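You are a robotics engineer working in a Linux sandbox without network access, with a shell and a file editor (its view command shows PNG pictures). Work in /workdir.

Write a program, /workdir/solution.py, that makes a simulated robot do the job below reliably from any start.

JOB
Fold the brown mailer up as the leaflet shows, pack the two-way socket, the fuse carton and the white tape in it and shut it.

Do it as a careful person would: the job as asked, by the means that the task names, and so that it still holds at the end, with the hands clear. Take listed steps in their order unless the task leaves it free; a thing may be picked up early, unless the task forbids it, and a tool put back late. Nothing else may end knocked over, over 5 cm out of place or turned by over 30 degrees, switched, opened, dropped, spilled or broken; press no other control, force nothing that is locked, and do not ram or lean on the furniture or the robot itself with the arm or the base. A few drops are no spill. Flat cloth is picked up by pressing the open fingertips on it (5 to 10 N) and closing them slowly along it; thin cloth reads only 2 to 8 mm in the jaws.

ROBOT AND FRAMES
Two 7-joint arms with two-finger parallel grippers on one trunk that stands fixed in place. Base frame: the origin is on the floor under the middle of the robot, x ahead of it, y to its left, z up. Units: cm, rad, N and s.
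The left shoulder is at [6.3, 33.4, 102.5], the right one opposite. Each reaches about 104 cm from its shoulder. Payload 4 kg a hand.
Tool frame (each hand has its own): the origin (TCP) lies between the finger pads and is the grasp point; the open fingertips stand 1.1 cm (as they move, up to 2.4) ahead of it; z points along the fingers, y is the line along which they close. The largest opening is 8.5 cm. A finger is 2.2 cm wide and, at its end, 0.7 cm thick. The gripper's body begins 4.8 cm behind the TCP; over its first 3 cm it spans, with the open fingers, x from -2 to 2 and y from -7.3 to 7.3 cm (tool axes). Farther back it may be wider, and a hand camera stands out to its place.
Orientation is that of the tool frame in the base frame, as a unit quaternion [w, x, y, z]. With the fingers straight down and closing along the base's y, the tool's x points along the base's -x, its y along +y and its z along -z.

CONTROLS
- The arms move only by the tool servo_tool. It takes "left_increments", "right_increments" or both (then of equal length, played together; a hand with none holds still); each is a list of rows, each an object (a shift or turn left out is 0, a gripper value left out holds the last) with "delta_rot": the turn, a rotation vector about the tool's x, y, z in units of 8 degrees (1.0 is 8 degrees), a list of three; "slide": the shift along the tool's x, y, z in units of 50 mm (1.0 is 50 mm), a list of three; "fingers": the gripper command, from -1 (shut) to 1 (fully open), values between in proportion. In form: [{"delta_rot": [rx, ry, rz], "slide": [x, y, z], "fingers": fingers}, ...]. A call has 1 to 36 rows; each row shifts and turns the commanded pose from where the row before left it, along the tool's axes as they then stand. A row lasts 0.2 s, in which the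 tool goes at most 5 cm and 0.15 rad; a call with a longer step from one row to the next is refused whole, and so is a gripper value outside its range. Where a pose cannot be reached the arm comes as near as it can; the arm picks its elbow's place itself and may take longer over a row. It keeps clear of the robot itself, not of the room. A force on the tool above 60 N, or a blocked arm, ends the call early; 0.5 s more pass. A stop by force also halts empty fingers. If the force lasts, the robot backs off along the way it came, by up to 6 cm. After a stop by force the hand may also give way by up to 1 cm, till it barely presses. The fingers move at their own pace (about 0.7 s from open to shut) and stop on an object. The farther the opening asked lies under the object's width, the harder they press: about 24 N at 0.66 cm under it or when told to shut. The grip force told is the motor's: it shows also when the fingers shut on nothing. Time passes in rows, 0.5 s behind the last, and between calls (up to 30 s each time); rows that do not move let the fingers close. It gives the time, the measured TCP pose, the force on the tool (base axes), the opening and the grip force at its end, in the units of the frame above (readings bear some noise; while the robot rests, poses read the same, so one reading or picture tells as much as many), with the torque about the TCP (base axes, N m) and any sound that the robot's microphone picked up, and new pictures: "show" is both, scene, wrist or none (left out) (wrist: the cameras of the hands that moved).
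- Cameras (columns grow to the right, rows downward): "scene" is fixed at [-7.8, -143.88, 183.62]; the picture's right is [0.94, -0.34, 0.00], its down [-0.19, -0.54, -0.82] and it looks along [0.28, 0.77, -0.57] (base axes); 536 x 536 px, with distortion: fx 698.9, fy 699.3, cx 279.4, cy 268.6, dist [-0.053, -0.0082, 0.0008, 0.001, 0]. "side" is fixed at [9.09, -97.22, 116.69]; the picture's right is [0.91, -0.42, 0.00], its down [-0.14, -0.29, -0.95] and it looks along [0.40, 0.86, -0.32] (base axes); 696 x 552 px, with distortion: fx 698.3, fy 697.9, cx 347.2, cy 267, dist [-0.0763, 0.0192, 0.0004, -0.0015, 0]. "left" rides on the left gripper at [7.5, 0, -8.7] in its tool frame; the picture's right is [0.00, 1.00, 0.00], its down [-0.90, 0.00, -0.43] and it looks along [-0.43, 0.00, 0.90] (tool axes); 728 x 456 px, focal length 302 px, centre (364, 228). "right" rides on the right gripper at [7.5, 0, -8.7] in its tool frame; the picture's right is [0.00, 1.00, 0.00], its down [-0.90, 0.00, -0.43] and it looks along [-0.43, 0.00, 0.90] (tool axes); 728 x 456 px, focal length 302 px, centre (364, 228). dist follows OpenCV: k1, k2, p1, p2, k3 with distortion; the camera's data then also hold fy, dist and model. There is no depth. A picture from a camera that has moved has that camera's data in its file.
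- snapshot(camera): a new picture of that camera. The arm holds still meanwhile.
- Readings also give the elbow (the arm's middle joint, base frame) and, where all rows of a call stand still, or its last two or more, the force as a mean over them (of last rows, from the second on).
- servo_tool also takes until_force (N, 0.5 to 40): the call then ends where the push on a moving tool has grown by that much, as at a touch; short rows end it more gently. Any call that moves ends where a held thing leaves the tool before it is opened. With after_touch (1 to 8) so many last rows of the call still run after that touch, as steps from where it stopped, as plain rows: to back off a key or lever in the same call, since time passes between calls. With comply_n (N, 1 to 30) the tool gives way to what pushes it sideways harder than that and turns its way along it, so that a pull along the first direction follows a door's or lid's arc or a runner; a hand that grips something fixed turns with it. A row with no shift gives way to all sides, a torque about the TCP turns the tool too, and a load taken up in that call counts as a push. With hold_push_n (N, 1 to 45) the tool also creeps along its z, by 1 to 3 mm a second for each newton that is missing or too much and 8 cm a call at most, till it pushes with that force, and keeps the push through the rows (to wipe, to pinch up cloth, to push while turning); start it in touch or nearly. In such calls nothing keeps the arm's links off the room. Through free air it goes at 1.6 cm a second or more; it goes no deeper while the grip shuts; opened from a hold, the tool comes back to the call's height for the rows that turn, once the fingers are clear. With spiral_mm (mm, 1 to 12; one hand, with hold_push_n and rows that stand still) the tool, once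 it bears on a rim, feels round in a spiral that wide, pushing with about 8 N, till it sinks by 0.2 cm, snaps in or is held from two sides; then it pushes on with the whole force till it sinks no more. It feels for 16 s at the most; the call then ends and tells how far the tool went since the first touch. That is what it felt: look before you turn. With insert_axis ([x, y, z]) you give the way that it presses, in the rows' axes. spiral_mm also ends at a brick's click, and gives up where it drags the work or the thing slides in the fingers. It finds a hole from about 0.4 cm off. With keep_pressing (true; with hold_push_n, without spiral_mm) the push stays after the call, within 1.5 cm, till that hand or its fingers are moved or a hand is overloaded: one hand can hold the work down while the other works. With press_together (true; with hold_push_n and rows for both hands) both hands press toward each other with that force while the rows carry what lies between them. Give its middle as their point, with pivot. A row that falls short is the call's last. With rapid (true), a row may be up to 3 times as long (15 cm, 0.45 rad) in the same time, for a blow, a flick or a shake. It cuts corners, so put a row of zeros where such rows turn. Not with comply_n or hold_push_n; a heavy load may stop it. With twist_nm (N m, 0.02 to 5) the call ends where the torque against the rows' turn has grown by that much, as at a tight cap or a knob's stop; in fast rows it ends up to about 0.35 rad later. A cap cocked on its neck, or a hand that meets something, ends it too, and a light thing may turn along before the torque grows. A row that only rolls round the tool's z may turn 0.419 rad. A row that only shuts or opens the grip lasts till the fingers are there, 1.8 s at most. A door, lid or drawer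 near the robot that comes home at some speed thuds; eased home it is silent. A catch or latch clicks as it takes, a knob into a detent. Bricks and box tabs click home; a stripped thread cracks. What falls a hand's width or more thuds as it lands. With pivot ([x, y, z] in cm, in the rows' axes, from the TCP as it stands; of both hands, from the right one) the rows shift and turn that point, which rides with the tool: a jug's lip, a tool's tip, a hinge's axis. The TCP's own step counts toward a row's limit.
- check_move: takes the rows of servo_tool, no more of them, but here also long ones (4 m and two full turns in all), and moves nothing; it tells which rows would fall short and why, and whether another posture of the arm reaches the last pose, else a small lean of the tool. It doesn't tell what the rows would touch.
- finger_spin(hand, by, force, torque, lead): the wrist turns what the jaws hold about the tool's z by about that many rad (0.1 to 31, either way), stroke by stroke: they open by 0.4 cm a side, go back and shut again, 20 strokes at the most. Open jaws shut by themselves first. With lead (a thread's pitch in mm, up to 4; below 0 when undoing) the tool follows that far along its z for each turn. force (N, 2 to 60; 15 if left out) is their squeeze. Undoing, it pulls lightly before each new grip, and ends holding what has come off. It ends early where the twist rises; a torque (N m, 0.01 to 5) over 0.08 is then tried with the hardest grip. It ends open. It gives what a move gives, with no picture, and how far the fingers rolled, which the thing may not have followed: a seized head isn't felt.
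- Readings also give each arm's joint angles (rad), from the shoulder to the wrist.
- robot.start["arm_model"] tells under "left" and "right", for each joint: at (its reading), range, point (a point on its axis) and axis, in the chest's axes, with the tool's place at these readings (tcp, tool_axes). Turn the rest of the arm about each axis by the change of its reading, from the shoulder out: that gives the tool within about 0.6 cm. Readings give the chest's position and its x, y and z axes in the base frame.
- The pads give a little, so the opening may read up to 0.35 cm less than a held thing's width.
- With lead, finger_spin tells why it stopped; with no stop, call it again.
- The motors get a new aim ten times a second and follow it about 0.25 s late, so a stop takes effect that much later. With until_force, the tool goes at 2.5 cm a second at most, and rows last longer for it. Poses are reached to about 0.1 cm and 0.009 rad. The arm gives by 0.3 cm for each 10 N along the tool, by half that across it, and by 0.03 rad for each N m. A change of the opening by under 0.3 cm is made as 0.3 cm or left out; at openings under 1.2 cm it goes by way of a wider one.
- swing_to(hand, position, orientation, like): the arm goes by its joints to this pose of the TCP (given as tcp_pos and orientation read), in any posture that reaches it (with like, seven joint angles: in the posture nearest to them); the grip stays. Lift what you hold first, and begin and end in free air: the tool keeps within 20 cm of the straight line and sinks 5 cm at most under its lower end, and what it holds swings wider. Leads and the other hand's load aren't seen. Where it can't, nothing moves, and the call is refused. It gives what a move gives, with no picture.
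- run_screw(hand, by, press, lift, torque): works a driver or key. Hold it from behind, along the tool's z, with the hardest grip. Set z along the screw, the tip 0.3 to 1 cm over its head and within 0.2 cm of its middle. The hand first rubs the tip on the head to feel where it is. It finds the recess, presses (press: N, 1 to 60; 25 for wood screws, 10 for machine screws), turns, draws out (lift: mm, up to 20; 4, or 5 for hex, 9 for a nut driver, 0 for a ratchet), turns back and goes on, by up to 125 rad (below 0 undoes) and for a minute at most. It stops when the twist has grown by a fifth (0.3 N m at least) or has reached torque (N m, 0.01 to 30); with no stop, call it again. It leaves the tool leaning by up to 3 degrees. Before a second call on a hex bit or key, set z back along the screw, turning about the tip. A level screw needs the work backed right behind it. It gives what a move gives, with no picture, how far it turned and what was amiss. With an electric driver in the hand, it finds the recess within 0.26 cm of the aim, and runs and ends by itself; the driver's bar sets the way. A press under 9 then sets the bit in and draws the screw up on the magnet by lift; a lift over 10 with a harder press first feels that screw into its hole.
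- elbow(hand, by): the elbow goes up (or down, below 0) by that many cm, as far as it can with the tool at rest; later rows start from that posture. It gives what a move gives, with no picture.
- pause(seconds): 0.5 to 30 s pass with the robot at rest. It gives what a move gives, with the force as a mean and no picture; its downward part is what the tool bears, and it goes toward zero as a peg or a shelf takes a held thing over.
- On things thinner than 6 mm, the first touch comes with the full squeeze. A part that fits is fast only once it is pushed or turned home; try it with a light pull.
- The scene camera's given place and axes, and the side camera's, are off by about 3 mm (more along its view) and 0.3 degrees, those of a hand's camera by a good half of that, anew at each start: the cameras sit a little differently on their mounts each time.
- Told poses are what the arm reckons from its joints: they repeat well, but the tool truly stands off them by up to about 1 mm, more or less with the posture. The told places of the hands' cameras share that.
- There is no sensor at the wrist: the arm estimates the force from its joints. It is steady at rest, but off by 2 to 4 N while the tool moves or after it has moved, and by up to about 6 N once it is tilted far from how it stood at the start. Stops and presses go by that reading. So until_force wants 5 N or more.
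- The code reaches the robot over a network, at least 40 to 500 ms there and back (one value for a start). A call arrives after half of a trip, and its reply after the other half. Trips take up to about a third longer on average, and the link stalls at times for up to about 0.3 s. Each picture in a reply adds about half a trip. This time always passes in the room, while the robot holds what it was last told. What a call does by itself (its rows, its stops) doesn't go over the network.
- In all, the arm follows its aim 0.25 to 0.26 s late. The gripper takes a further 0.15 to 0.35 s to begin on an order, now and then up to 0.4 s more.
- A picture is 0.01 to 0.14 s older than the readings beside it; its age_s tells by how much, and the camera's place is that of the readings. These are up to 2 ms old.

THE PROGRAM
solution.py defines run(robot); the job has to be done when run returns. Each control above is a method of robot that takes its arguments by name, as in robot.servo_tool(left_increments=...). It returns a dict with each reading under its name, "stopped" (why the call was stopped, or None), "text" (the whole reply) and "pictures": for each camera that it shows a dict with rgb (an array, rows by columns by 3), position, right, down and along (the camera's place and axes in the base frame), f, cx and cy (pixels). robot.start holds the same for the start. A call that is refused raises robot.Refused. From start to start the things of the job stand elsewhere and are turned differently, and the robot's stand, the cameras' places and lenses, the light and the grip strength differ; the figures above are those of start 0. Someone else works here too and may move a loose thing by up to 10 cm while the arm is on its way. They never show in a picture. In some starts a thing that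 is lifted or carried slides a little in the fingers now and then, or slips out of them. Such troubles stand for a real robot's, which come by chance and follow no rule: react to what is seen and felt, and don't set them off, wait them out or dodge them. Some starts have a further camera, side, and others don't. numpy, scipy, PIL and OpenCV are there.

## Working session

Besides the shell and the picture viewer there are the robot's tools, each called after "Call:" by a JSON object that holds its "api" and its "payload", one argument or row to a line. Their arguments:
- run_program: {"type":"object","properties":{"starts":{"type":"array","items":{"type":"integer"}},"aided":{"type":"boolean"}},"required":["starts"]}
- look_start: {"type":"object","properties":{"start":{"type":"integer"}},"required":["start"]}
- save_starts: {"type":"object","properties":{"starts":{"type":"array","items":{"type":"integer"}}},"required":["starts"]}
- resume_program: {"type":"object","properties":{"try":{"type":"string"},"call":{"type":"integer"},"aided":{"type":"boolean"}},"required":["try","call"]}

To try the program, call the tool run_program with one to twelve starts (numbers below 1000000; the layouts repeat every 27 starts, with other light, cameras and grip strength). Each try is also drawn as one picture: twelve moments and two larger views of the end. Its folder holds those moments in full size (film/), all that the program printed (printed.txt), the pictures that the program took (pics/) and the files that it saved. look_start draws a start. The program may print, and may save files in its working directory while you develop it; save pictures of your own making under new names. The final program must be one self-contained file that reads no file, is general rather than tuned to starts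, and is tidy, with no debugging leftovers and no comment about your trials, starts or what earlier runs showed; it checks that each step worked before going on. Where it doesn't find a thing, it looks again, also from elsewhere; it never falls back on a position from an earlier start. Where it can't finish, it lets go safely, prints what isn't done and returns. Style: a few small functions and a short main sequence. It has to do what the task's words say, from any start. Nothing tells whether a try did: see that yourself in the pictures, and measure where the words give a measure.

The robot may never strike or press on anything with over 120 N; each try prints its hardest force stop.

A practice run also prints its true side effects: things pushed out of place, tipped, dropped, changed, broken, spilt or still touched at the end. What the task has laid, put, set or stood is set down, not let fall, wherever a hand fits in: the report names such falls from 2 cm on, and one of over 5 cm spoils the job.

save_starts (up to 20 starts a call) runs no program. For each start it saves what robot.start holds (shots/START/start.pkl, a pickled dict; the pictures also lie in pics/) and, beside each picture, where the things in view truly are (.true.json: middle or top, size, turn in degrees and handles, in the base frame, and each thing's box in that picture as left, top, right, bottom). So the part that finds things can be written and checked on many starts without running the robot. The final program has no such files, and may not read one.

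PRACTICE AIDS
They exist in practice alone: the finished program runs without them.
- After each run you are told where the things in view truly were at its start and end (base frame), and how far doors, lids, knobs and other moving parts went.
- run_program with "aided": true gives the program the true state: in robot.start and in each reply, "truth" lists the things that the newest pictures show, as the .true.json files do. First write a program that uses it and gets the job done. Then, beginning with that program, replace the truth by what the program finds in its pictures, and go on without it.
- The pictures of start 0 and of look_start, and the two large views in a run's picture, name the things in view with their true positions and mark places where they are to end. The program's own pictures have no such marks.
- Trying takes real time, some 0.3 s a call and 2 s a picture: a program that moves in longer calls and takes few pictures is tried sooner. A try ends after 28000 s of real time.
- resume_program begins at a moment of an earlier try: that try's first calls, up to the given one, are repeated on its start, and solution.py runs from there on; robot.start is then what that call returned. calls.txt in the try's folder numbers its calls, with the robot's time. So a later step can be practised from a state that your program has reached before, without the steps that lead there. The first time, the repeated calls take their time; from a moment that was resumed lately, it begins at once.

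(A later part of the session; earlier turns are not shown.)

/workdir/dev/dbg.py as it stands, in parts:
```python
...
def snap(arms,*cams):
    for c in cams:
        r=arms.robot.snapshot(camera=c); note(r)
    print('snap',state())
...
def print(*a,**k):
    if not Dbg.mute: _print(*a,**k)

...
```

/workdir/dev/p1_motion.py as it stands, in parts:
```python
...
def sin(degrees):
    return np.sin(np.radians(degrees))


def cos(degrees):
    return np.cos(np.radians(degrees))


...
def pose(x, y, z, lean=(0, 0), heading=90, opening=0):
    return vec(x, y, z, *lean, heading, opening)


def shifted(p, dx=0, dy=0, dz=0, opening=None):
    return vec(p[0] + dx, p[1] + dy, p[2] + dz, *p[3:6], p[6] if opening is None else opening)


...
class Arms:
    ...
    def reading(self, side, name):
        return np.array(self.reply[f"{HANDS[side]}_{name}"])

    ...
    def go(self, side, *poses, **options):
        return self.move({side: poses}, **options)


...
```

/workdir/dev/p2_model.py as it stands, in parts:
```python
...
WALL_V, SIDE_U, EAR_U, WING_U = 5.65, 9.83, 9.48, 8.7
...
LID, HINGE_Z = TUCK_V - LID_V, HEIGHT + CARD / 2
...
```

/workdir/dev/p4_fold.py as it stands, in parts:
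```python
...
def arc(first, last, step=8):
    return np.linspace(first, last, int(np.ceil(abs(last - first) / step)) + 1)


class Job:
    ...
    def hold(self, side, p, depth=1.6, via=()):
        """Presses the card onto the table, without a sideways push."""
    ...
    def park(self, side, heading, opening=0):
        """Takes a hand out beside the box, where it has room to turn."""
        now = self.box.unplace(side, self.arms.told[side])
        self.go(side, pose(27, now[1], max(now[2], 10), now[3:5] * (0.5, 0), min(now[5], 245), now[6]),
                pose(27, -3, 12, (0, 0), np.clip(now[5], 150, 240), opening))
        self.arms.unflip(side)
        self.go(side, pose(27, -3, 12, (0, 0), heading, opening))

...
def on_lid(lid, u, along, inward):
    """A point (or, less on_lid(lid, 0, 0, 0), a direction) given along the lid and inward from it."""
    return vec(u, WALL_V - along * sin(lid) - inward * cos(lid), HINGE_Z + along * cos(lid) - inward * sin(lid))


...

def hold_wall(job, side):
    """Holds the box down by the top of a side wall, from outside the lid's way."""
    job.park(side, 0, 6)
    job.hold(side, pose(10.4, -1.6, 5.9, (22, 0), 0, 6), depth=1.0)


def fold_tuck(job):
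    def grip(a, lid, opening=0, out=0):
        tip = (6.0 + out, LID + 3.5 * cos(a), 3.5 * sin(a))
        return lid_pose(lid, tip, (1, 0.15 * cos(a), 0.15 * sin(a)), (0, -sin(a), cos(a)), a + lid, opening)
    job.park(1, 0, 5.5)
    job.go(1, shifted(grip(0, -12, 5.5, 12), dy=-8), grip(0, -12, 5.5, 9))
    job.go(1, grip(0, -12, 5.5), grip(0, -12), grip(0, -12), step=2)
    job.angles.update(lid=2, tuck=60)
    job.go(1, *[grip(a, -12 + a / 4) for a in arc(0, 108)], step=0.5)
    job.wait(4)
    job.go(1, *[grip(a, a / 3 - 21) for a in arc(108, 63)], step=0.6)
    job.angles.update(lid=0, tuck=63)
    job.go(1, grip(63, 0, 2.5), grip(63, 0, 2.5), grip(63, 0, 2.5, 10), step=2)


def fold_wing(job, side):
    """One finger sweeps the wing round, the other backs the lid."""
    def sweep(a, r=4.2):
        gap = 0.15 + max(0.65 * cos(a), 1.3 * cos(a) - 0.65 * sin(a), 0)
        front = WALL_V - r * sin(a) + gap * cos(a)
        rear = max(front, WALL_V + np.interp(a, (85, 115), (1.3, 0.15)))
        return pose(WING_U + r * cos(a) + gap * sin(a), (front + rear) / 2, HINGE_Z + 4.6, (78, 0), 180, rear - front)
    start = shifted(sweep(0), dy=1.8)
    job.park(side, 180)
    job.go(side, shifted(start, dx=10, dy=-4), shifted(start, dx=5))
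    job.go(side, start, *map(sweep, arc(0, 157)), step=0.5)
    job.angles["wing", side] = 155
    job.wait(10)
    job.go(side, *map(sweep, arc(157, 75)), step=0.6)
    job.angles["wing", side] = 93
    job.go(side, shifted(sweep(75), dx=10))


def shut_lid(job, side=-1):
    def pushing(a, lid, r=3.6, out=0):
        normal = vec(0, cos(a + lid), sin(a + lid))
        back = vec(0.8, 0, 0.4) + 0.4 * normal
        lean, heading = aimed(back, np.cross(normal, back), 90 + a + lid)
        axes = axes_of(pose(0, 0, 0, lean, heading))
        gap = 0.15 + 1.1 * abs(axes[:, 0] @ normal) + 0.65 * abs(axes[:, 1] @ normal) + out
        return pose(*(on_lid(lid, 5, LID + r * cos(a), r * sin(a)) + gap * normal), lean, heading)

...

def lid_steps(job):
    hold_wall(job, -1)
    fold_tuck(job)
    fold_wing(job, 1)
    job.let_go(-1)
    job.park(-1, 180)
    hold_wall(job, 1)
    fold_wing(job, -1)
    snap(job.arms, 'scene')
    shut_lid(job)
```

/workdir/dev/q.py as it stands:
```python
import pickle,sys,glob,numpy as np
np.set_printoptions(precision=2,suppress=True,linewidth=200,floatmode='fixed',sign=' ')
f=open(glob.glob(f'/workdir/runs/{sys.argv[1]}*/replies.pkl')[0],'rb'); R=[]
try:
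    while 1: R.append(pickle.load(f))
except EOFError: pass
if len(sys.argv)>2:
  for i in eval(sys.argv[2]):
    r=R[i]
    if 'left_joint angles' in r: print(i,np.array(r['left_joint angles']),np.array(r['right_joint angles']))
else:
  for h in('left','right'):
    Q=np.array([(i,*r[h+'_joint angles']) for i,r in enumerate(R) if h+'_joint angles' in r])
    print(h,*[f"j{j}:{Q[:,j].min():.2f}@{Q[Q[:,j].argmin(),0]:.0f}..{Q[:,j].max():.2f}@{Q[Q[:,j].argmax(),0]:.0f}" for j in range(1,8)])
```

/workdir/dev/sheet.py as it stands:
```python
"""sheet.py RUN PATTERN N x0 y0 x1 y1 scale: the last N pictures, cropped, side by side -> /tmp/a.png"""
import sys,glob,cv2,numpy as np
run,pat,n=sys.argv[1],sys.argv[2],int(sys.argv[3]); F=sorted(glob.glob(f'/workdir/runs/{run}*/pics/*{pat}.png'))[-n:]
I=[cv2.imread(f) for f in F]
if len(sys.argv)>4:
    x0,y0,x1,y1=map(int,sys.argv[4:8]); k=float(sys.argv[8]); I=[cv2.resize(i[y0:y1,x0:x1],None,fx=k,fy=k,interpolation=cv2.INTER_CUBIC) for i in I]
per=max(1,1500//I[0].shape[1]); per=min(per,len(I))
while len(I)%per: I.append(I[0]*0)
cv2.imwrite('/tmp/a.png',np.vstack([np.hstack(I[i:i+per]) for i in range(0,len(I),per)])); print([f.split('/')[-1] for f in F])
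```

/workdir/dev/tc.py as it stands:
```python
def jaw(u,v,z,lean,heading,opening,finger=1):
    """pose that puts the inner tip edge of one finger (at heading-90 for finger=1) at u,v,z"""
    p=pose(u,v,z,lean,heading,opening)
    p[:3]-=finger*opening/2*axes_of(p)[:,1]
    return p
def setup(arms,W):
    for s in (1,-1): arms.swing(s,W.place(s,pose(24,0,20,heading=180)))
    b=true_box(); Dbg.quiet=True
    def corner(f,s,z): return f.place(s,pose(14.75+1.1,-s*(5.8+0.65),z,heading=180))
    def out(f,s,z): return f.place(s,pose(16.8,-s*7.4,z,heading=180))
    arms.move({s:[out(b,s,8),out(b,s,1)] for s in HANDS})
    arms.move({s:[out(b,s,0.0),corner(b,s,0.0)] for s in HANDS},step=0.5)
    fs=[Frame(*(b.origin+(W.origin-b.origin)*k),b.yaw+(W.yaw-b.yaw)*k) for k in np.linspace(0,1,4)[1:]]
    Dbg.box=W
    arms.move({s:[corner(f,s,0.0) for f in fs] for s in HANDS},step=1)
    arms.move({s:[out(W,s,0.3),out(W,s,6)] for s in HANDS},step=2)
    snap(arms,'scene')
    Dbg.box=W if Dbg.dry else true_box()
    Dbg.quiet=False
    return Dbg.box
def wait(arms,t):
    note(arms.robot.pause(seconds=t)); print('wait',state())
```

View /tmp/a.png

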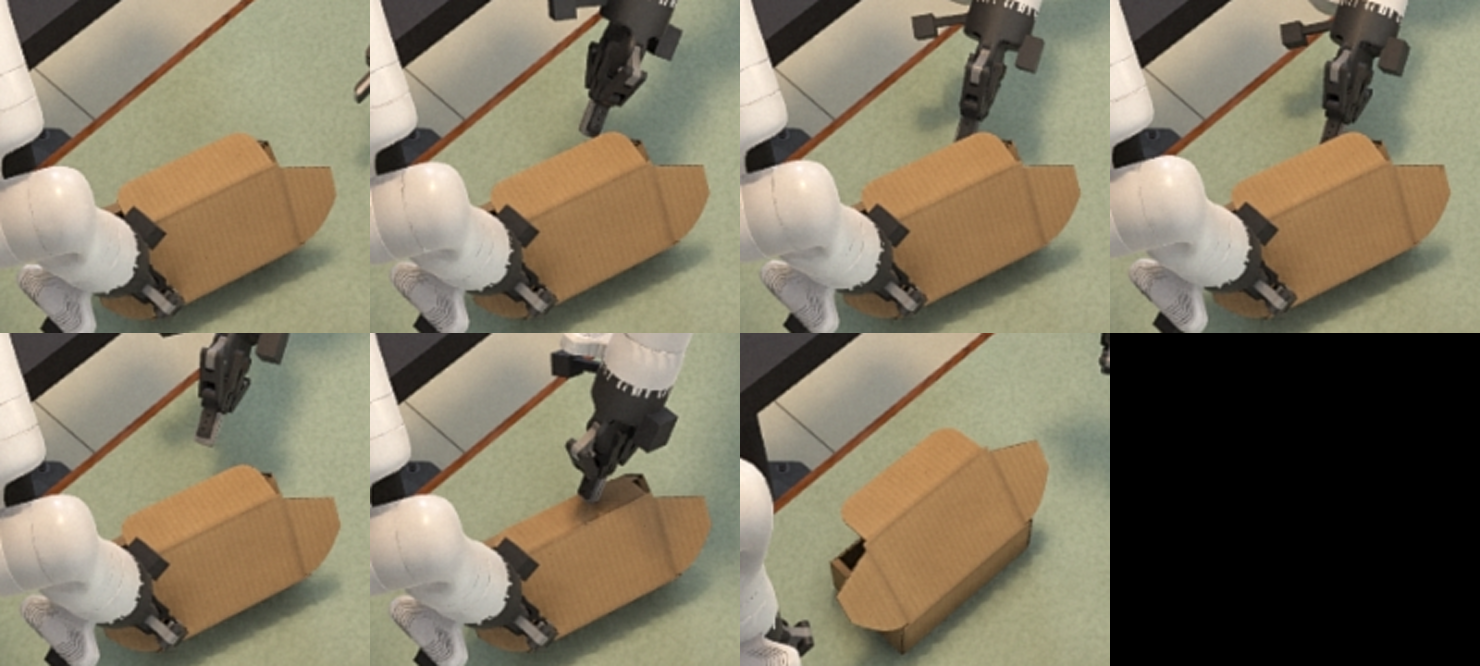

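```bash
cd /workdir; head -24 runs/040_start1/printed.txt | cut -c1-260; python3 dev/q.py 040 "range(203,222,2)"
```

```text
#200  l e(0.08,0.05,0.64) F(-3,-2,14) w6.12
#201  l e(0.24,0.17,0.64) F(-1,-1,14) w6.08 liw=96
#205  r e(-0.04,0.24,-0.01) F(-2,1,3) w0.29 lid=-12
#206  r e(-0.05,0.31,0.08) F(-0,0,9) w0.32 lwing=-20 lid=13 tuck=110
#208  r e(-0.05,0.23,-0.03) F(-1,-1,2) w0.32 bw=90 lwing=-5 lid=-2 tuck=65
#209  r e(-0.05,0.18,-0.01) F(-3,2,4) w2.49 tuck=64
#214  r e(-0.01,0.01,0.01) F(2,1,2) w1.96 l e(0.02,-0.08,0.15) F(-3,-2,8) w6.19 M(1.0,-3.0) y-19 bw=91 lid=2 rwing=6 tuck=63
#216  r e(0.09,0.03,-0.06) F(-3,-0,3) w5.32 M(1.0,-3.2) y-20 rwing=5
#218  l e(0.11,-0.11,-0.11) F(-2,0,1) w7.20 M(1.1,-3.2) y-19
#223  r e(-0.12,0.23,1.42) F(2,-3,27) w5.97 M(1.2,-2.7) y-20 tilt23 bw=90 lid=39 rwing=10 rwt=90
#224  r e(0.23,1.13,2.42) F(3,5,37) w6.52 M(1.3,-1.8) y-22 tilt34 lid=55 rwing=2 rwt=96
#225  r e(0.04,1.12,2.01) F(1,6,31) w6.44 M(1.4,-1.9) y-20 tilt39 lid=64 rwing=-4
#226  l e(0.12,0.02,0.05) F(1,-2,0) M(1.4,-2.1) y-19 lid=65 rwing=-5
#227  l e(0.12,0.02,0.05) F(1,-2,0) M(1.4,-2.2) lid=66 rwing=-6
#228  l e(0.11,-0.02,-0.01) F(-4,-2,3) M(1.5,-3.0) y-15 tilt38 bw=86 lwing=-8 lid=72 rwing=-4 rwt=94
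#230  l e(-2.18,2.05,0.80) F(-30,15,16) w2.56 M(2.4,-3.8) y-18 tilt39 bw=85 lwing=-34 lid=76 rwt=93
#233  r e(0.23,0.12,0.81) F(10,-3,23) w6.80 l e(0.37,-0.25,-0.12) F(-1,1,4) w5.36 M(1.7,-4.1) y-17 tilt38 bw=84 lwing=-13 lid=75 rwing=-7 rwt=89
#234  l e(0.42,-0.17,-0.07) F(-2,-0,4) w5.36 M(1.7,-4.0) tilt37
snap M(1.6,-4.0) y-17 tilt37 bw=84 fw=90 lbe=90 liw=96 lwing=-13 low=90 lwt=83 lid=75 rwing=-7 row=90 rwt=89 tuck=63
#236  l e(0.43,-0.32,-0.13) F(-4,1,1) M(1.5,-4.0) lwt=83
#237 0 63 l e(0.35,-0.31,-0.14) F(-3,-0,3) M(1.4,-3.9)
#238 25 72 l e(0.30,-0.36,-0.08) F(-1,2,1) M(1.3,-3.8)
#239 48 82 l e(0.25,-0.40,-0.04) F(-3,2,3) rwing=-6 tuck=64
snap M(1.3,-3.8) y-17 tilt37 bw=84 fw=90 lbe=90 liw=96 lwing=-13 low=90 lwt=83 lid=75 rwing=-6 row=90 rwt=89 tuck=64
203 [ 0.13  0.74 -0.13  1.75 -0.52  0.62 -1.37] [ 0.55  0.62  0.64  1.77 -0.45  0.90 -1.30]
205 [ 0.13  0.74 -0.13  1.75 -0.52  0.62 -1.37] [-0.09  1.11  0.02  1.32 -1.39  1.56 -0.92]
207 [ 0.13  0.74 -0.13  1.75 -0.52  0.62 -1.37] [-0.22  1.26 -0.11  1.75 -1.52  1.55  2.00]
209 [ 0.13  0.74 -0.13  1.75 -0.52  0.62 -1.37] [-0.33  1.07  0.01  1.68 -1.37  1.59  0.73]
211 [ 0.13  0.74 -0.13  1.75 -0.52  0.62 -1.37] [ 0.22  0.55  0.13  1.75 -0.09  0.84  1.52]
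213 [ 0.13  0.75 -0.12  1.74 -0.52  0.64 -1.37] [-0.50  1.29 -0.52  1.42 -0.89  1.15  2.47]
215 [ 0.13  0.76 -0.12  1.75 -0.52  0.63 -1.37] [-0.41  1.30 -0.58  1.47 -0.96  1.02  2.50]
217 [ 0.13  0.76 -0.12  1.75 -0.52  0.63 -1.37] [-0.61  1.29 -0.47  1.36 -0.81  1.29  2.45]
219 [-0.20  0.61 -0.50  1.74  0.37  0.88  0.58] [-0.61  1.29 -0.47  1.36 -0.81  1.29  2.45]
221 [-0.29  0.65 -0.65  1.74  0.49  0.92  0.99] [ 0.23  0.56  0.15  1.76 -0.11  0.83  1.54]
```

```bash
cd /workdir; cp dev/p4_fold.py /tmp/p4_try.py; python3 - <<'E'
p='/tmp/p4_try.py'; s=open(p).read()
s=s.replace("    job.go(side, start, *map(sweep, arc(0, 157)), step=0.5)\n","""    job.go(side, start,step=0.5,tag='start'); snap(job.arms,'side')
    for a in (0,10,20,35,50,70):
        job.go(side, sweep(a), step=0.5,tag=f'a{a}'); print(job.arms.reading(-1,'torque'),job.arms.reading(-1,'force'))
        if a in (20,50): snap(job.arms,'side')
    raise SystemExit
""")
open(p,'w').write(s)
E
R="'040_start1',213" dev/mk p1_motion.py p2_model.py /tmp/p4_try.py dbg.py tc.py t8.py
```

```text
(no output)
```

Call:
{"api": "resume_program", "payload": {
  "try": "040_start1",
  "call": 213,
  "aided": true
}}

```text
start 1: the program ran to its end; ended at 789 s after 10 calls; force stops 0; side effects: order box left side is still touched; order box left roll is still touched; order box right dust is still touched; picture: runs/041_start1/film.png
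truly, at the start (base frame, cm): brown mailer middle [47.3, 12.1, 72.2], turned -94.0 degrees; two-way socket middle [40.6, -16.3, 73.0], turned 0.0 degrees; brown mailer inside top [47.7, 12.0, 72.3], turned -94.0 degrees; fuse carton middle [57.7, -16.8, 72.9], turned 133.0 degrees; white tape middle [58.2, 37.5, 72.9], turned 35.0 degrees; brown mailer left inner wall middle [48.5, 31.9, 72.2], turned to -0.0 degrees (shut 90.0, open 0.0); brown mailer left wall top middle [48.3, 28.5, 72.2], turned to -0.0 degrees (shut 90.0, open 0.0); brown mailer left outer wall middle [48.1, 25.0, 72.2], turned to 0.0 degrees (shut 90.0, open 0.0); brown mailer left back ear middle [56.7, 23.5, 72.2], turned to -0.0 degrees (shut 90.0, open 0.0); brown mailer right inner wall middle [46.1, -7.8, 72.2], turned to -0.0 degrees (shut 90.0, open 0.0); brown mailer left front ear middle [39.4, 24.6, 72.2], turned to -0.0 degrees (shut 90.0, open 0.0); brown mailer right wall top middle [46.3, -4.4, 72.2], turned to -0.0 degrees (shut 90.0, open 0.0); brown mailer right outer wall middle [46.5, -0.9, 72.2], turned to 0.0 degrees (shut 90.0, open 0.0); brown mailer left lid wing middle [65.4, 22.0, 72.2], turned to -0.0 degrees (shut 90.0, open 0.0); brown mailer right front ear middle [37.9, 0.6, 72.2], turned to -0.0 degrees (shut 90.0, open 0.0); brown mailer right back ear middle [55.2, -0.5, 72.2], turned to -0.0 degrees (shut 90.0, open 0.0)
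truly, at the end (base frame, cm): brown mailer middle [52.0, -0.8, 72.1], turned -103.0 degrees; fuse carton middle [54.0, 5.1, 73.2], turned -13.0 degrees; white tape middle [52.3, -1.1, 73.2], turned -114.0 degrees; brown mailer left wall top middle [54.1, 8.4, 78.5], turned to 83.7 degrees (shut 90.0, open 0.0); brown mailer right lid wing middle [53.8, -12.5, 83.9], turned to 10.5 degrees (shut 90.0, open 0.0); brown mailer left outer wall middle [54.1, 8.7, 75.3], turned to 90.2 degrees (shut 90.0, open 0.0); brown mailer left inner wall middle [54.0, 8.0, 75.4], turned to 95.6 degrees (shut 90.0, open 0.0); brown mailer left back ear middle [57.1, 7.7, 75.1], turned to 89.7 degrees (shut 90.0, open 0.0); brown mailer left lid wing middle [59.3, 8.8, 84.0], turned to -4.9 degrees (shut 90.0, open 0.0); brown mailer right wall top middle [49.8, -10.1, 78.5], turned to 88.6 degrees (shut 90.0, open 0.0); brown mailer lid middle [56.7, -1.9, 83.9], turned to 5.5 degrees (shut 90.0, open 0.0); brown mailer right outer wall middle [49.8, -10.5, 75.3], turned to 89.6 degrees (shut 90.0, open 0.0); brown mailer front wall middle [46.4, 0.4, 75.3], turned to 89.7 degrees (shut 90.0, open 0.0); brown mailer back wall middle [57.4, -2.1, 75.3], turned to 91.2 degrees (shut 90.0, open 0.0); brown mailer tuck flap middle [53.5, -1.2, 90.3], turned to 63.5 degrees (shut 90.0, open 0.0); mailer leaflet middle [85.8, 17.8, 85.3], turned -81.0 degrees
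truly, parts that move: brown mailer left inner wall turns from 90 (shut) to 0 (open) degrees: -0 at the start, -0 to 95.6 on the way, 95.6 at the end; brown mailer left wall top turns from 90 (shut) to 0 (open) degrees: -0 at the start, -0 to 83.9 on the way, 83.7 at the end; brown mailer left outer wall turns from 90 (shut) to 0 (open) degrees: 0 at the start, 0 to 90.2 on the way, 90.2 at the end; brown mailer left back ear turns from 90 (shut) to 0 (open) degrees: -0 at the start, -0 to 89.7 on the way, 89.7 at the end; brown mailer right inner wall turns from 90 (shut) to 0 (open) degrees: -0 at the start, -0 to -0 on the way, -0 at the end; brown mailer left front ear turns from 90 (shut) to 0 (open) degrees: -0 at the start, -0 to -0 on the way, -0 at the end; brown mailer right wall top turns from 90 (shut) to 0 (open) degrees: -0 at the start, -0 to 88.8 on the way, 88.6 at the end; brown mailer right outer wall turns from 90 (shut) to 0 (open) degrees: 0 at the start, 0 to 89.6 on the way, 89.6 at the end
#214  r e(0.02,0.01,-0.01) F(-1,-1,2) l e(0.11,-0.16,0.40) F(-3,-3,10) w6.19 M(0.4,-1.0) y-6 bw=91 lid=2 rwing=5
#214 start r e(0.02,0.01,-0.01) F(-1,-1,2)
snap M(0.4,-1.0) y-6 bw=91 fw=90 lbe=90 liw=96 lwing=-5 low=90 lwt=84 lid=2 rwing=5 row=90 rwt=89
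#216 a0 r e(0.10,0.02,0.03) F(-0,2,3)
[-0.72  0.17 -0.15] [-3.6  3.1 10.3]
#217 a10 r e(0.02,0.07,-0.00) F(-0,3,2) w0.80
[-0.7   0.16 -0.15] [-3.5  3.1 10.1]
#218 a20 r e(0.12,0.01,-0.01) F(-1,3,2) w1.67
[-0.73  0.18 -0.15] [-3.5  3.2 10. ]
snap M(0.4,-1.0) y-6 bw=91 fw=90 lbe=90 liw=96 lwing=-5 low=90 lwt=84 lid=2 rwing=5 row=90 rwt=89
#220 a35 r e(0.08,0.01,-0.07) F(0,2,3) w3.04
[-0.71  0.19 -0.14] [-3.6  3.1 10. ]
#221 a50 r e(0.12,0.00,-0.01) F(1,3,3) w4.20 M(0.5,-1.4) y-9 lid=4 rwing=11
[-0.65  0.11 -0.13] [-3.5  2.8  9.2]
snap M(0.5,-1.4) y-9 bw=91 fw=90 lbe=90 liw=96 lwing=-5 low=90 lwt=84 lid=4 rwing=10 row=90 rwt=89
#223 a70 r e(0.09,0.02,-0.02) F(1,2,4) w5.21 M(0.7,-2.0) y-13 lid=6 rwing=10
[-0.68  0.07 -0.13] [-3.3  3.6  7.4]
```

```bash
cd /workdir; python3 dev/sheet.py 041 side 3 250 130 570 430 1.55
```

```text
['265_side.png', '269_side.png', '272_side.png']
```

View /tmp/a.png

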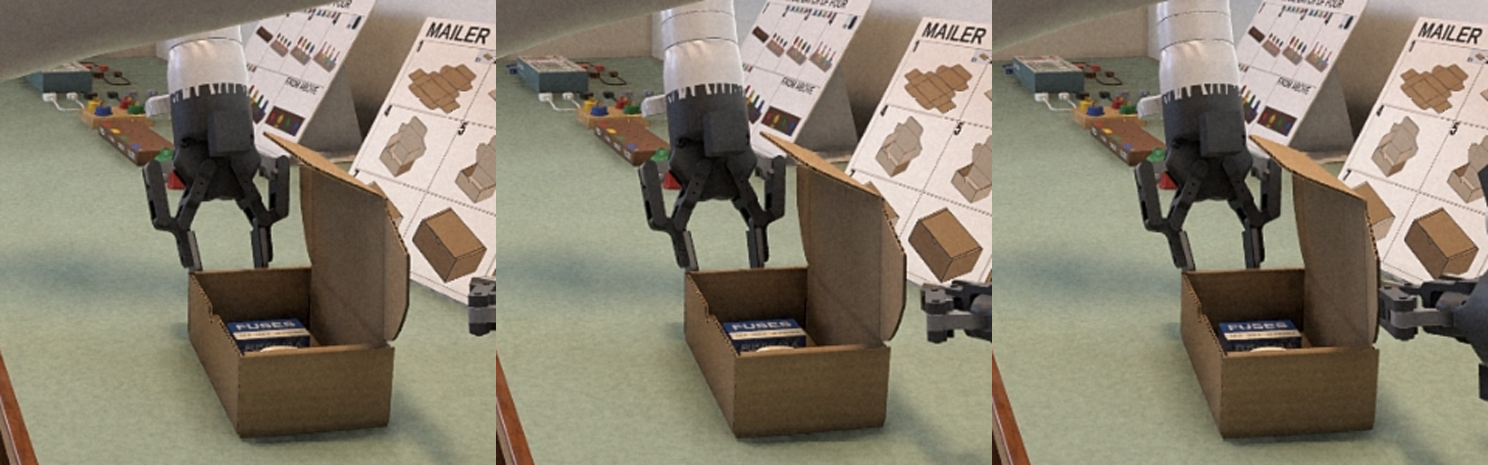

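```bash
cd /workdir; python3 - <<'E'
p='dev/p4_fold.py'; s=open(p).read()
i=s.index("def hold_wall"); j=s.index("def fold_tuck")
s=s[:i]+'''def on_front(opening, out=0):
    return pose(-4 + out * sin(45), -WALL_V, 4.3 + out * cos(45), (45, 0), 180, opening)


def pinch_front(job, side):
    """Holds the box by the far half of its front wall, which also squares it up."""
    job.park(side, 180, 3.5)
    job.go(side, shifted(on_front(3.5, 7), dx=8, dy=-2, dz=2), on_front(3.5, 7), on_front(3.5))
    job.go(side, on_front(0), on_front(0), step=0.3)


def leave_front(job, side):
    job.go(side, on_front(2.5), on_front(2.5), on_front(2.5, 7), shifted(on_front(2.5, 7), dx=8, dy=-2, dz=2), step=2)


'''+s[j:]
s=s.replace("grip(a, -12 + a / 4) for a in arc(0, 108)","grip(a, -12 + a / 5) for a in arc(0, 108)").replace("grip(a, a / 3 - 21) for a in arc(108, 63)","grip(a, a / 5 - 12) for a in arc(108, 63)")
i=s.index("def lid_steps")
s=s[:i]+'''def lid_steps(job):
    job.park(1, 0, 5.5)
    pinch_front(job, -1)
    fold_tuck(job)
    fold_wing(job, 1)
    leave_front(job, -1)
    job.park(-1, 180)
    pinch_front(job, 1)
    fold_wing(job, -1)
    leave_front(job, 1)
    job.park(1, 15)
    job.hold(1, pose(10.4, -0.5, 5.9, (22, 0), 15), depth=1.3)
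    snap(job.arms, 'scene')
    shut_lid(job)
'''
s=s.replace("    job.park(1, 0, 5.5)\n    job.go(1, shifted(grip","    job.go(1, shifted(grip")
s=s.replace("on_lid(lid, 5, LID + r * cos(a), r * sin(a))","on_lid(lid, 2, LID + r * cos(a), r * sin(a))")
open(p,'w').write(s)
E
R="'037_start1',191" dev/mk p1_motion.py p2_model.py p4_fold.py dbg.py tc.py t8.py; FROM=190 dev/dry 1 | tail -n +6
```

```text
#208  r/rwing:-0.1(knuck+) 
#217  r/rwing:-0.1(coup+) 
#223  l/lwing:-0.1(knuck-) 
#227  r/rwing:-0.1(driv+) 
#235 0 63 
#236 25 72 
#237 48 82 
#239 52 95 
#240 55 112 
#242 60 113 
#243 65 112 
#245  {'l': 'j4=2.46'}
#248 press 
time 833.6999999999994 calls 259
```

```bash
cd /workdir; sed -i 's/shifted(on_front(\([0-9.]*\), 7), dx=8, dy=-2, dz=2)/shifted(on_front(\1, 6), dx=4, dy=-4, dz=2), pose(22, -9, 13, (20, 0), 180, \1)/; s/on_front(\([0-9.]*\), 7)/on_front(\1, 6)/g' dev/p4_fold.py
python3 - <<'E'
p='/workdir/dev/p4_fold.py'; s=open(p).read()
s=s.replace("job.go(side, shifted(on_front(3.5, 6), dx=4, dy=-4, dz=2), pose(22, -9, 13, (20, 0), 180, 3.5), on_front","job.go(side, pose(22, -9, 13, (20, 0), 180, 3.5), shifted(on_front(3.5, 6), dx=4, dy=-4, dz=2), on_front")
open(p,'w').write(s)
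E
R="'037_start1',191" dev/mk p1_motion.py p2_model.py p4_fold.py dbg.py tc.py t8.py; FROM=190 dev/dry 1 | tail -n +6
```

```text
#208  r/rwing:-0.1(knuck+) 
#223  l/lwing:-0.1(knuck-) 
#235 0 63 
#236 25 72 
#237 48 82 
#239 52 95 
#240 55 112 
#242 60 113 
#243 65 112 
#245  {'l': 'j4=2.46'}
#248 press 
time 835.2999999999995 calls 259
```

Call:
{"api": "resume_program", "payload": {
  "try": "037_start1",
  "call": 191,
  "aided": true
}}

```text
start 1: the program ran to its end; ended at 958 s after 73 calls; force stops 0; side effects: none; picture: runs/042_start1/film.png
truly, at the start (base frame, cm): brown mailer middle [47.3, 12.1, 72.2], turned -94.0 degrees; two-way socket middle [40.6, -16.3, 73.0], turned 0.0 degrees; brown mailer inside top [47.7, 12.0, 72.3], turned -94.0 degrees; fuse carton middle [57.7, -16.8, 72.9], turned 133.0 degrees; white tape middle [58.2, 37.5, 72.9], turned 35.0 degrees; brown mailer left inner wall middle [48.5, 31.9, 72.2], turned to -0.0 degrees (shut 90.0, open 0.0); brown mailer left wall top middle [48.3, 28.5, 72.2], turned to -0.0 degrees (shut 90.0, open 0.0); brown mailer left outer wall middle [48.1, 25.0, 72.2], turned to 0.0 degrees (shut 90.0, open 0.0); brown mailer left back ear middle [56.7, 23.5, 72.2], turned to -0.0 degrees (shut 90.0, open 0.0); brown mailer right inner wall middle [46.1, -7.8, 72.2], turned to -0.0 degrees (shut 90.0, open 0.0); brown mailer left front ear middle [39.4, 24.6, 72.2], turned to -0.0 degrees (shut 90.0, open 0.0); brown mailer right wall top middle [46.3, -4.4, 72.2], turned to -0.0 degrees (shut 90.0, open 0.0); brown mailer right outer wall middle [46.5, -0.9, 72.2], turned to 0.0 degrees (shut 90.0, open 0.0); brown mailer left lid wing middle [65.4, 22.0,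 72.2], turned to -0.0 degrees (shut 90.0, open 0.0); brown mailer right front ear middle [37.9, 0.6, 72.2], turned to -0.0 degrees (shut 90.0, open 0.0); brown mailer right back ear middle [55.2, -0.5, 72.2], turned to -0.0 degrees (shut 90.0, open 0.0)
truly, at the end (base frame, cm): brown mailer middle [54.4, -0.3, 72.1], turned -90.0 degrees; two-way socket middle [55.1, -6.4, 73.3], turned 178.0 degrees; brown mailer inside top [54.8, -0.3, 72.3], turned -90.0 degrees; fuse carton middle [55.1, 5.9, 73.2], turned 0.0 degrees; white tape middle [54.9, -0.4, 73.2], turned -101.0 degrees; brown mailer right wall top middle [54.4, -9.8, 78.5], turned to 88.3 degrees (shut 90.0, open 0.0); brown mailer right lid wing middle [57.7, -8.9, 84.0], turned to 91.6 degrees (shut 90.0, open 0.0); brown mailer left wall top middle [54.5, 9.2, 78.5], turned to 83.3 degrees (shut 90.0, open 0.0); brown mailer left lid wing middle [57.8, 8.2, 84.0], turned to 94.1 degrees (shut 90.0, open 0.0); brown mailer right outer wall middle [54.4, -10.1, 75.3], turned to 89.6 degrees (shut 90.0, open 0.0); brown mailer left outer wall middle [54.5, 9.6, 75.3], turned to 89.6 degrees (shut 90.0, open 0.0); brown mailer left front ear middle [51.3, 9.3, 75.2], turned to 89.5 degrees (shut 90.0, open 0.0); brown mailer left inner wall middle [54.5, 8.9, 75.4], turned to 96.0 degrees (shut 90.0, open 0.0); brown mailer left back ear middle [57.7, 9.2, 75.2], turned to 89.5 degrees (shut 90.0, open 0.0); brown mailer tuck flap middle [57.5, -0.3, 90.5], turned to 67.0 degrees (shut 90.0, open 0.0); brown mailer lid middle [60.1, -0.3, 83.9], turned to 0.5 degrees (shut 90.0, open 0.0)
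truly, parts that move: brown mailer left inner wall turns from 90 (shut) to 0 (open) degrees: -0 at the start, -0 to 96 on the way, 96 at the end; brown mailer left wall top turns from 90 (shut) to 0 (open) degrees: -0 at the start, -0 to 83.9 on the way, 83.3 at the end; brown mailer left outer wall turns from 90 (shut) to 0 (open) degrees: 0 at the start, 0 to 89.6 on the way, 89.6 at the end; brown mailer left back ear turns from 90 (shut) to 0 (open) degrees: -0 at the start, -0 to 89.5 on the way, 89.5 at the end; brown mailer right inner wall turns from 90 (shut) to 0 (open) degrees: -0 at the start, -0 to -0 on the way, -0 at the end; brown mailer left front ear turns from 90 (shut) to 0 (open) degrees: -0 at the start, -0 to 89.5 on the way, 89.5 at the end; brown mailer right wall top turns from 90 (shut) to 0 (open) degrees: -0 at the start, -0 to 88.8 on the way, 88.3 at the end; brown mailer right outer wall turns from 90 (shut) to 0 (open) degrees: 0 at the start, 0 to 90.4 on the way, 89.6 at the end
#201  l e(-0.03,0.01,-0.05) F(-4,-0,4) w3.48
#202  l e(0.04,-0.04,0.02) F(-3,0,2) w0.32 liw=96
#204  r e(0.02,0.25,0.03) F(-0,1,6) w0.29 lid=-12
#205  r e(-0.02,0.19,0.01) F(-0,0,6) w0.32 bw=90 lid=8 tuck=110
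#207  r e(0.01,0.23,-0.01) F(-0,-0,5) w0.32 lid=-2 tuck=65
#208  r e(-0.08,0.23,-0.05) F(-2,1,4) w2.49 tuck=64
#213  r e(-0.06,0.26,-0.06) F(2,-0,3) w1.81 M(-0.1,0.0) rwing=159 tuck=63
#215  r e(-0.06,0.28,-0.07) F(-3,-0,3) w5.36 M(0.0,0.0) rwing=95
#222  r e(-0.15,0.38,-0.05) F(1,1,4) w3.55 M(0.1,0.2) y1
#223  r e(-0.13,0.34,-0.10) F(-0,2,4) w0.29 M(0.2,0.3) y0 rwt=88
#226  l e(0.06,-0.00,0.01) F(-5,-1,3)
#228  l e(-0.11,0.09,-0.01) F(-7,2,3) w1.73 M(0.4,0.3) y-1 bw=91 lwing=160 lid=3
#230  l e(0.04,0.02,-0.02) F(-2,-1,3) w5.32 M(0.2,0.4) y0 lwing=94 lwt=83
#232  r e(-0.14,0.19,-0.07) F(-1,0,2) w2.49 rwing=92
#236  r e(-0.25,0.31,1.11) F(3,-5,23)
#237  r e(-0.34,0.62,1.08) F(1,-1,21)
snap M(0.2,0.4) y0 bw=91 fw=90 lbe=90 liw=96 lwing=94 low=90 lwt=83 rwing=92 row=90 rwt=88 tuck=63
#240 0 63 l e(0.07,-0.05,-0.01) F(-3,0,1)
#241 25 72 l e(0.13,-0.00,0.08) F(-4,1,3) lid=15 tuck=83
#242 48 82 l e(0.09,-0.05,-0.04) F(-2,1,3) tuck=64
snap M(0.2,0.4) y0 bw=91 fw=90 lbe=90 liw=96 lwing=94 low=90 lwt=83 rwing=92 row=90 rwt=88 tuck=64
#244 52 95 l e(0.05,-0.06,-0.04) F(-2,-0,2)
#245 55 112 l e(0.03,-0.06,0.02) F(-4,-0,3)
snap M(0.2,0.4) y0 bw=91 fw=90 lbe=90 liw=96 lwing=94 low=90 lwt=83 rwing=92 row=90 rwt=88 tuck=64
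#247 60 113 l e(0.05,0.02,-0.05) F(-3,0,0)
#248 65 112 l e(0.04,-0.01,-0.03) F(-2,1,4)
snap M(0.2,0.4) y0 bw=91 fw=90 lbe=90 liw=96 lwing=94 low=90 lwt=83 rwing=92 row=90 rwt=88 tuck=64
snap M(0.2,0.4) y0 bw=91 fw=90 lbe=90 liw=96 lwing=94 low=90 lwt=83 rwing=92 row=90 rwt=88 tuck=64
#253 press l e(-0.09,-0.06,-0.09) F(-2,1,5) bw=90 tuck=112
snap M(0.2,0.4) y0 bw=90 fw=90 lbe=90 liw=96 lwing=94 low=90 lwt=83 rwing=92 row=90 rwt=88 tuck=113
#256  l e(-0.10,0.04,-0.17) F(-2,0,-1) tuck=67
snap M(0.2,0.4) y0 bw=90 fw=90 lbe=90 liw=96 lwing=94 low=90 lwt=83 rwing=92 row=90 rwt=88 tuck=67
```

```bash
cd /workdir; python3 dev/sheet.py 042 scene 7 170 200 370 380 1.85; head -12 runs/042_start1/printed.txt | cut -c1-220
```

```text
['289_scene.png', '294_scene.png', '297_scene.png', '300_scene.png', '302_scene.png', '306_scene.png', '314_scene.png']
#201  l e(-0.03,0.01,-0.05) F(-4,-0,4) w3.48
#202  l e(0.04,-0.04,0.02) F(-3,0,2) w0.32 liw=96
#204  r e(0.02,0.25,0.03) F(-0,1,6) w0.29 lid=-12
#205  r e(-0.02,0.19,0.01) F(-0,0,6) w0.32 bw=90 lid=8 tuck=110
#207  r e(0.01,0.23,-0.01) F(-0,-0,5) w0.32 lid=-2 tuck=65
#208  r e(-0.08,0.23,-0.05) F(-2,1,4) w2.49 tuck=64
#213  r e(-0.06,0.26,-0.06) F(2,-0,3) w1.81 M(-0.1,0.0) rwing=159 tuck=63
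#215  r e(-0.06,0.28,-0.07) F(-3,-0,3) w5.36 M(0.0,0.0) rwing=95
#222  r e(-0.15,0.38,-0.05) F(1,1,4) w3.55 M(0.1,0.2) y1
#223  r e(-0.13,0.34,-0.10) F(-0,2,4) w0.29 M(0.2,0.3) y0 rwt=88
#226  l e(0.06,-0.00,0.01) F(-5,-1,3)
#228  l e(-0.11,0.09,-0.01) F(-7,2,3) w1.73 M(0.4,0.3) y-1 bw=91 lwing=160 lid=3
```

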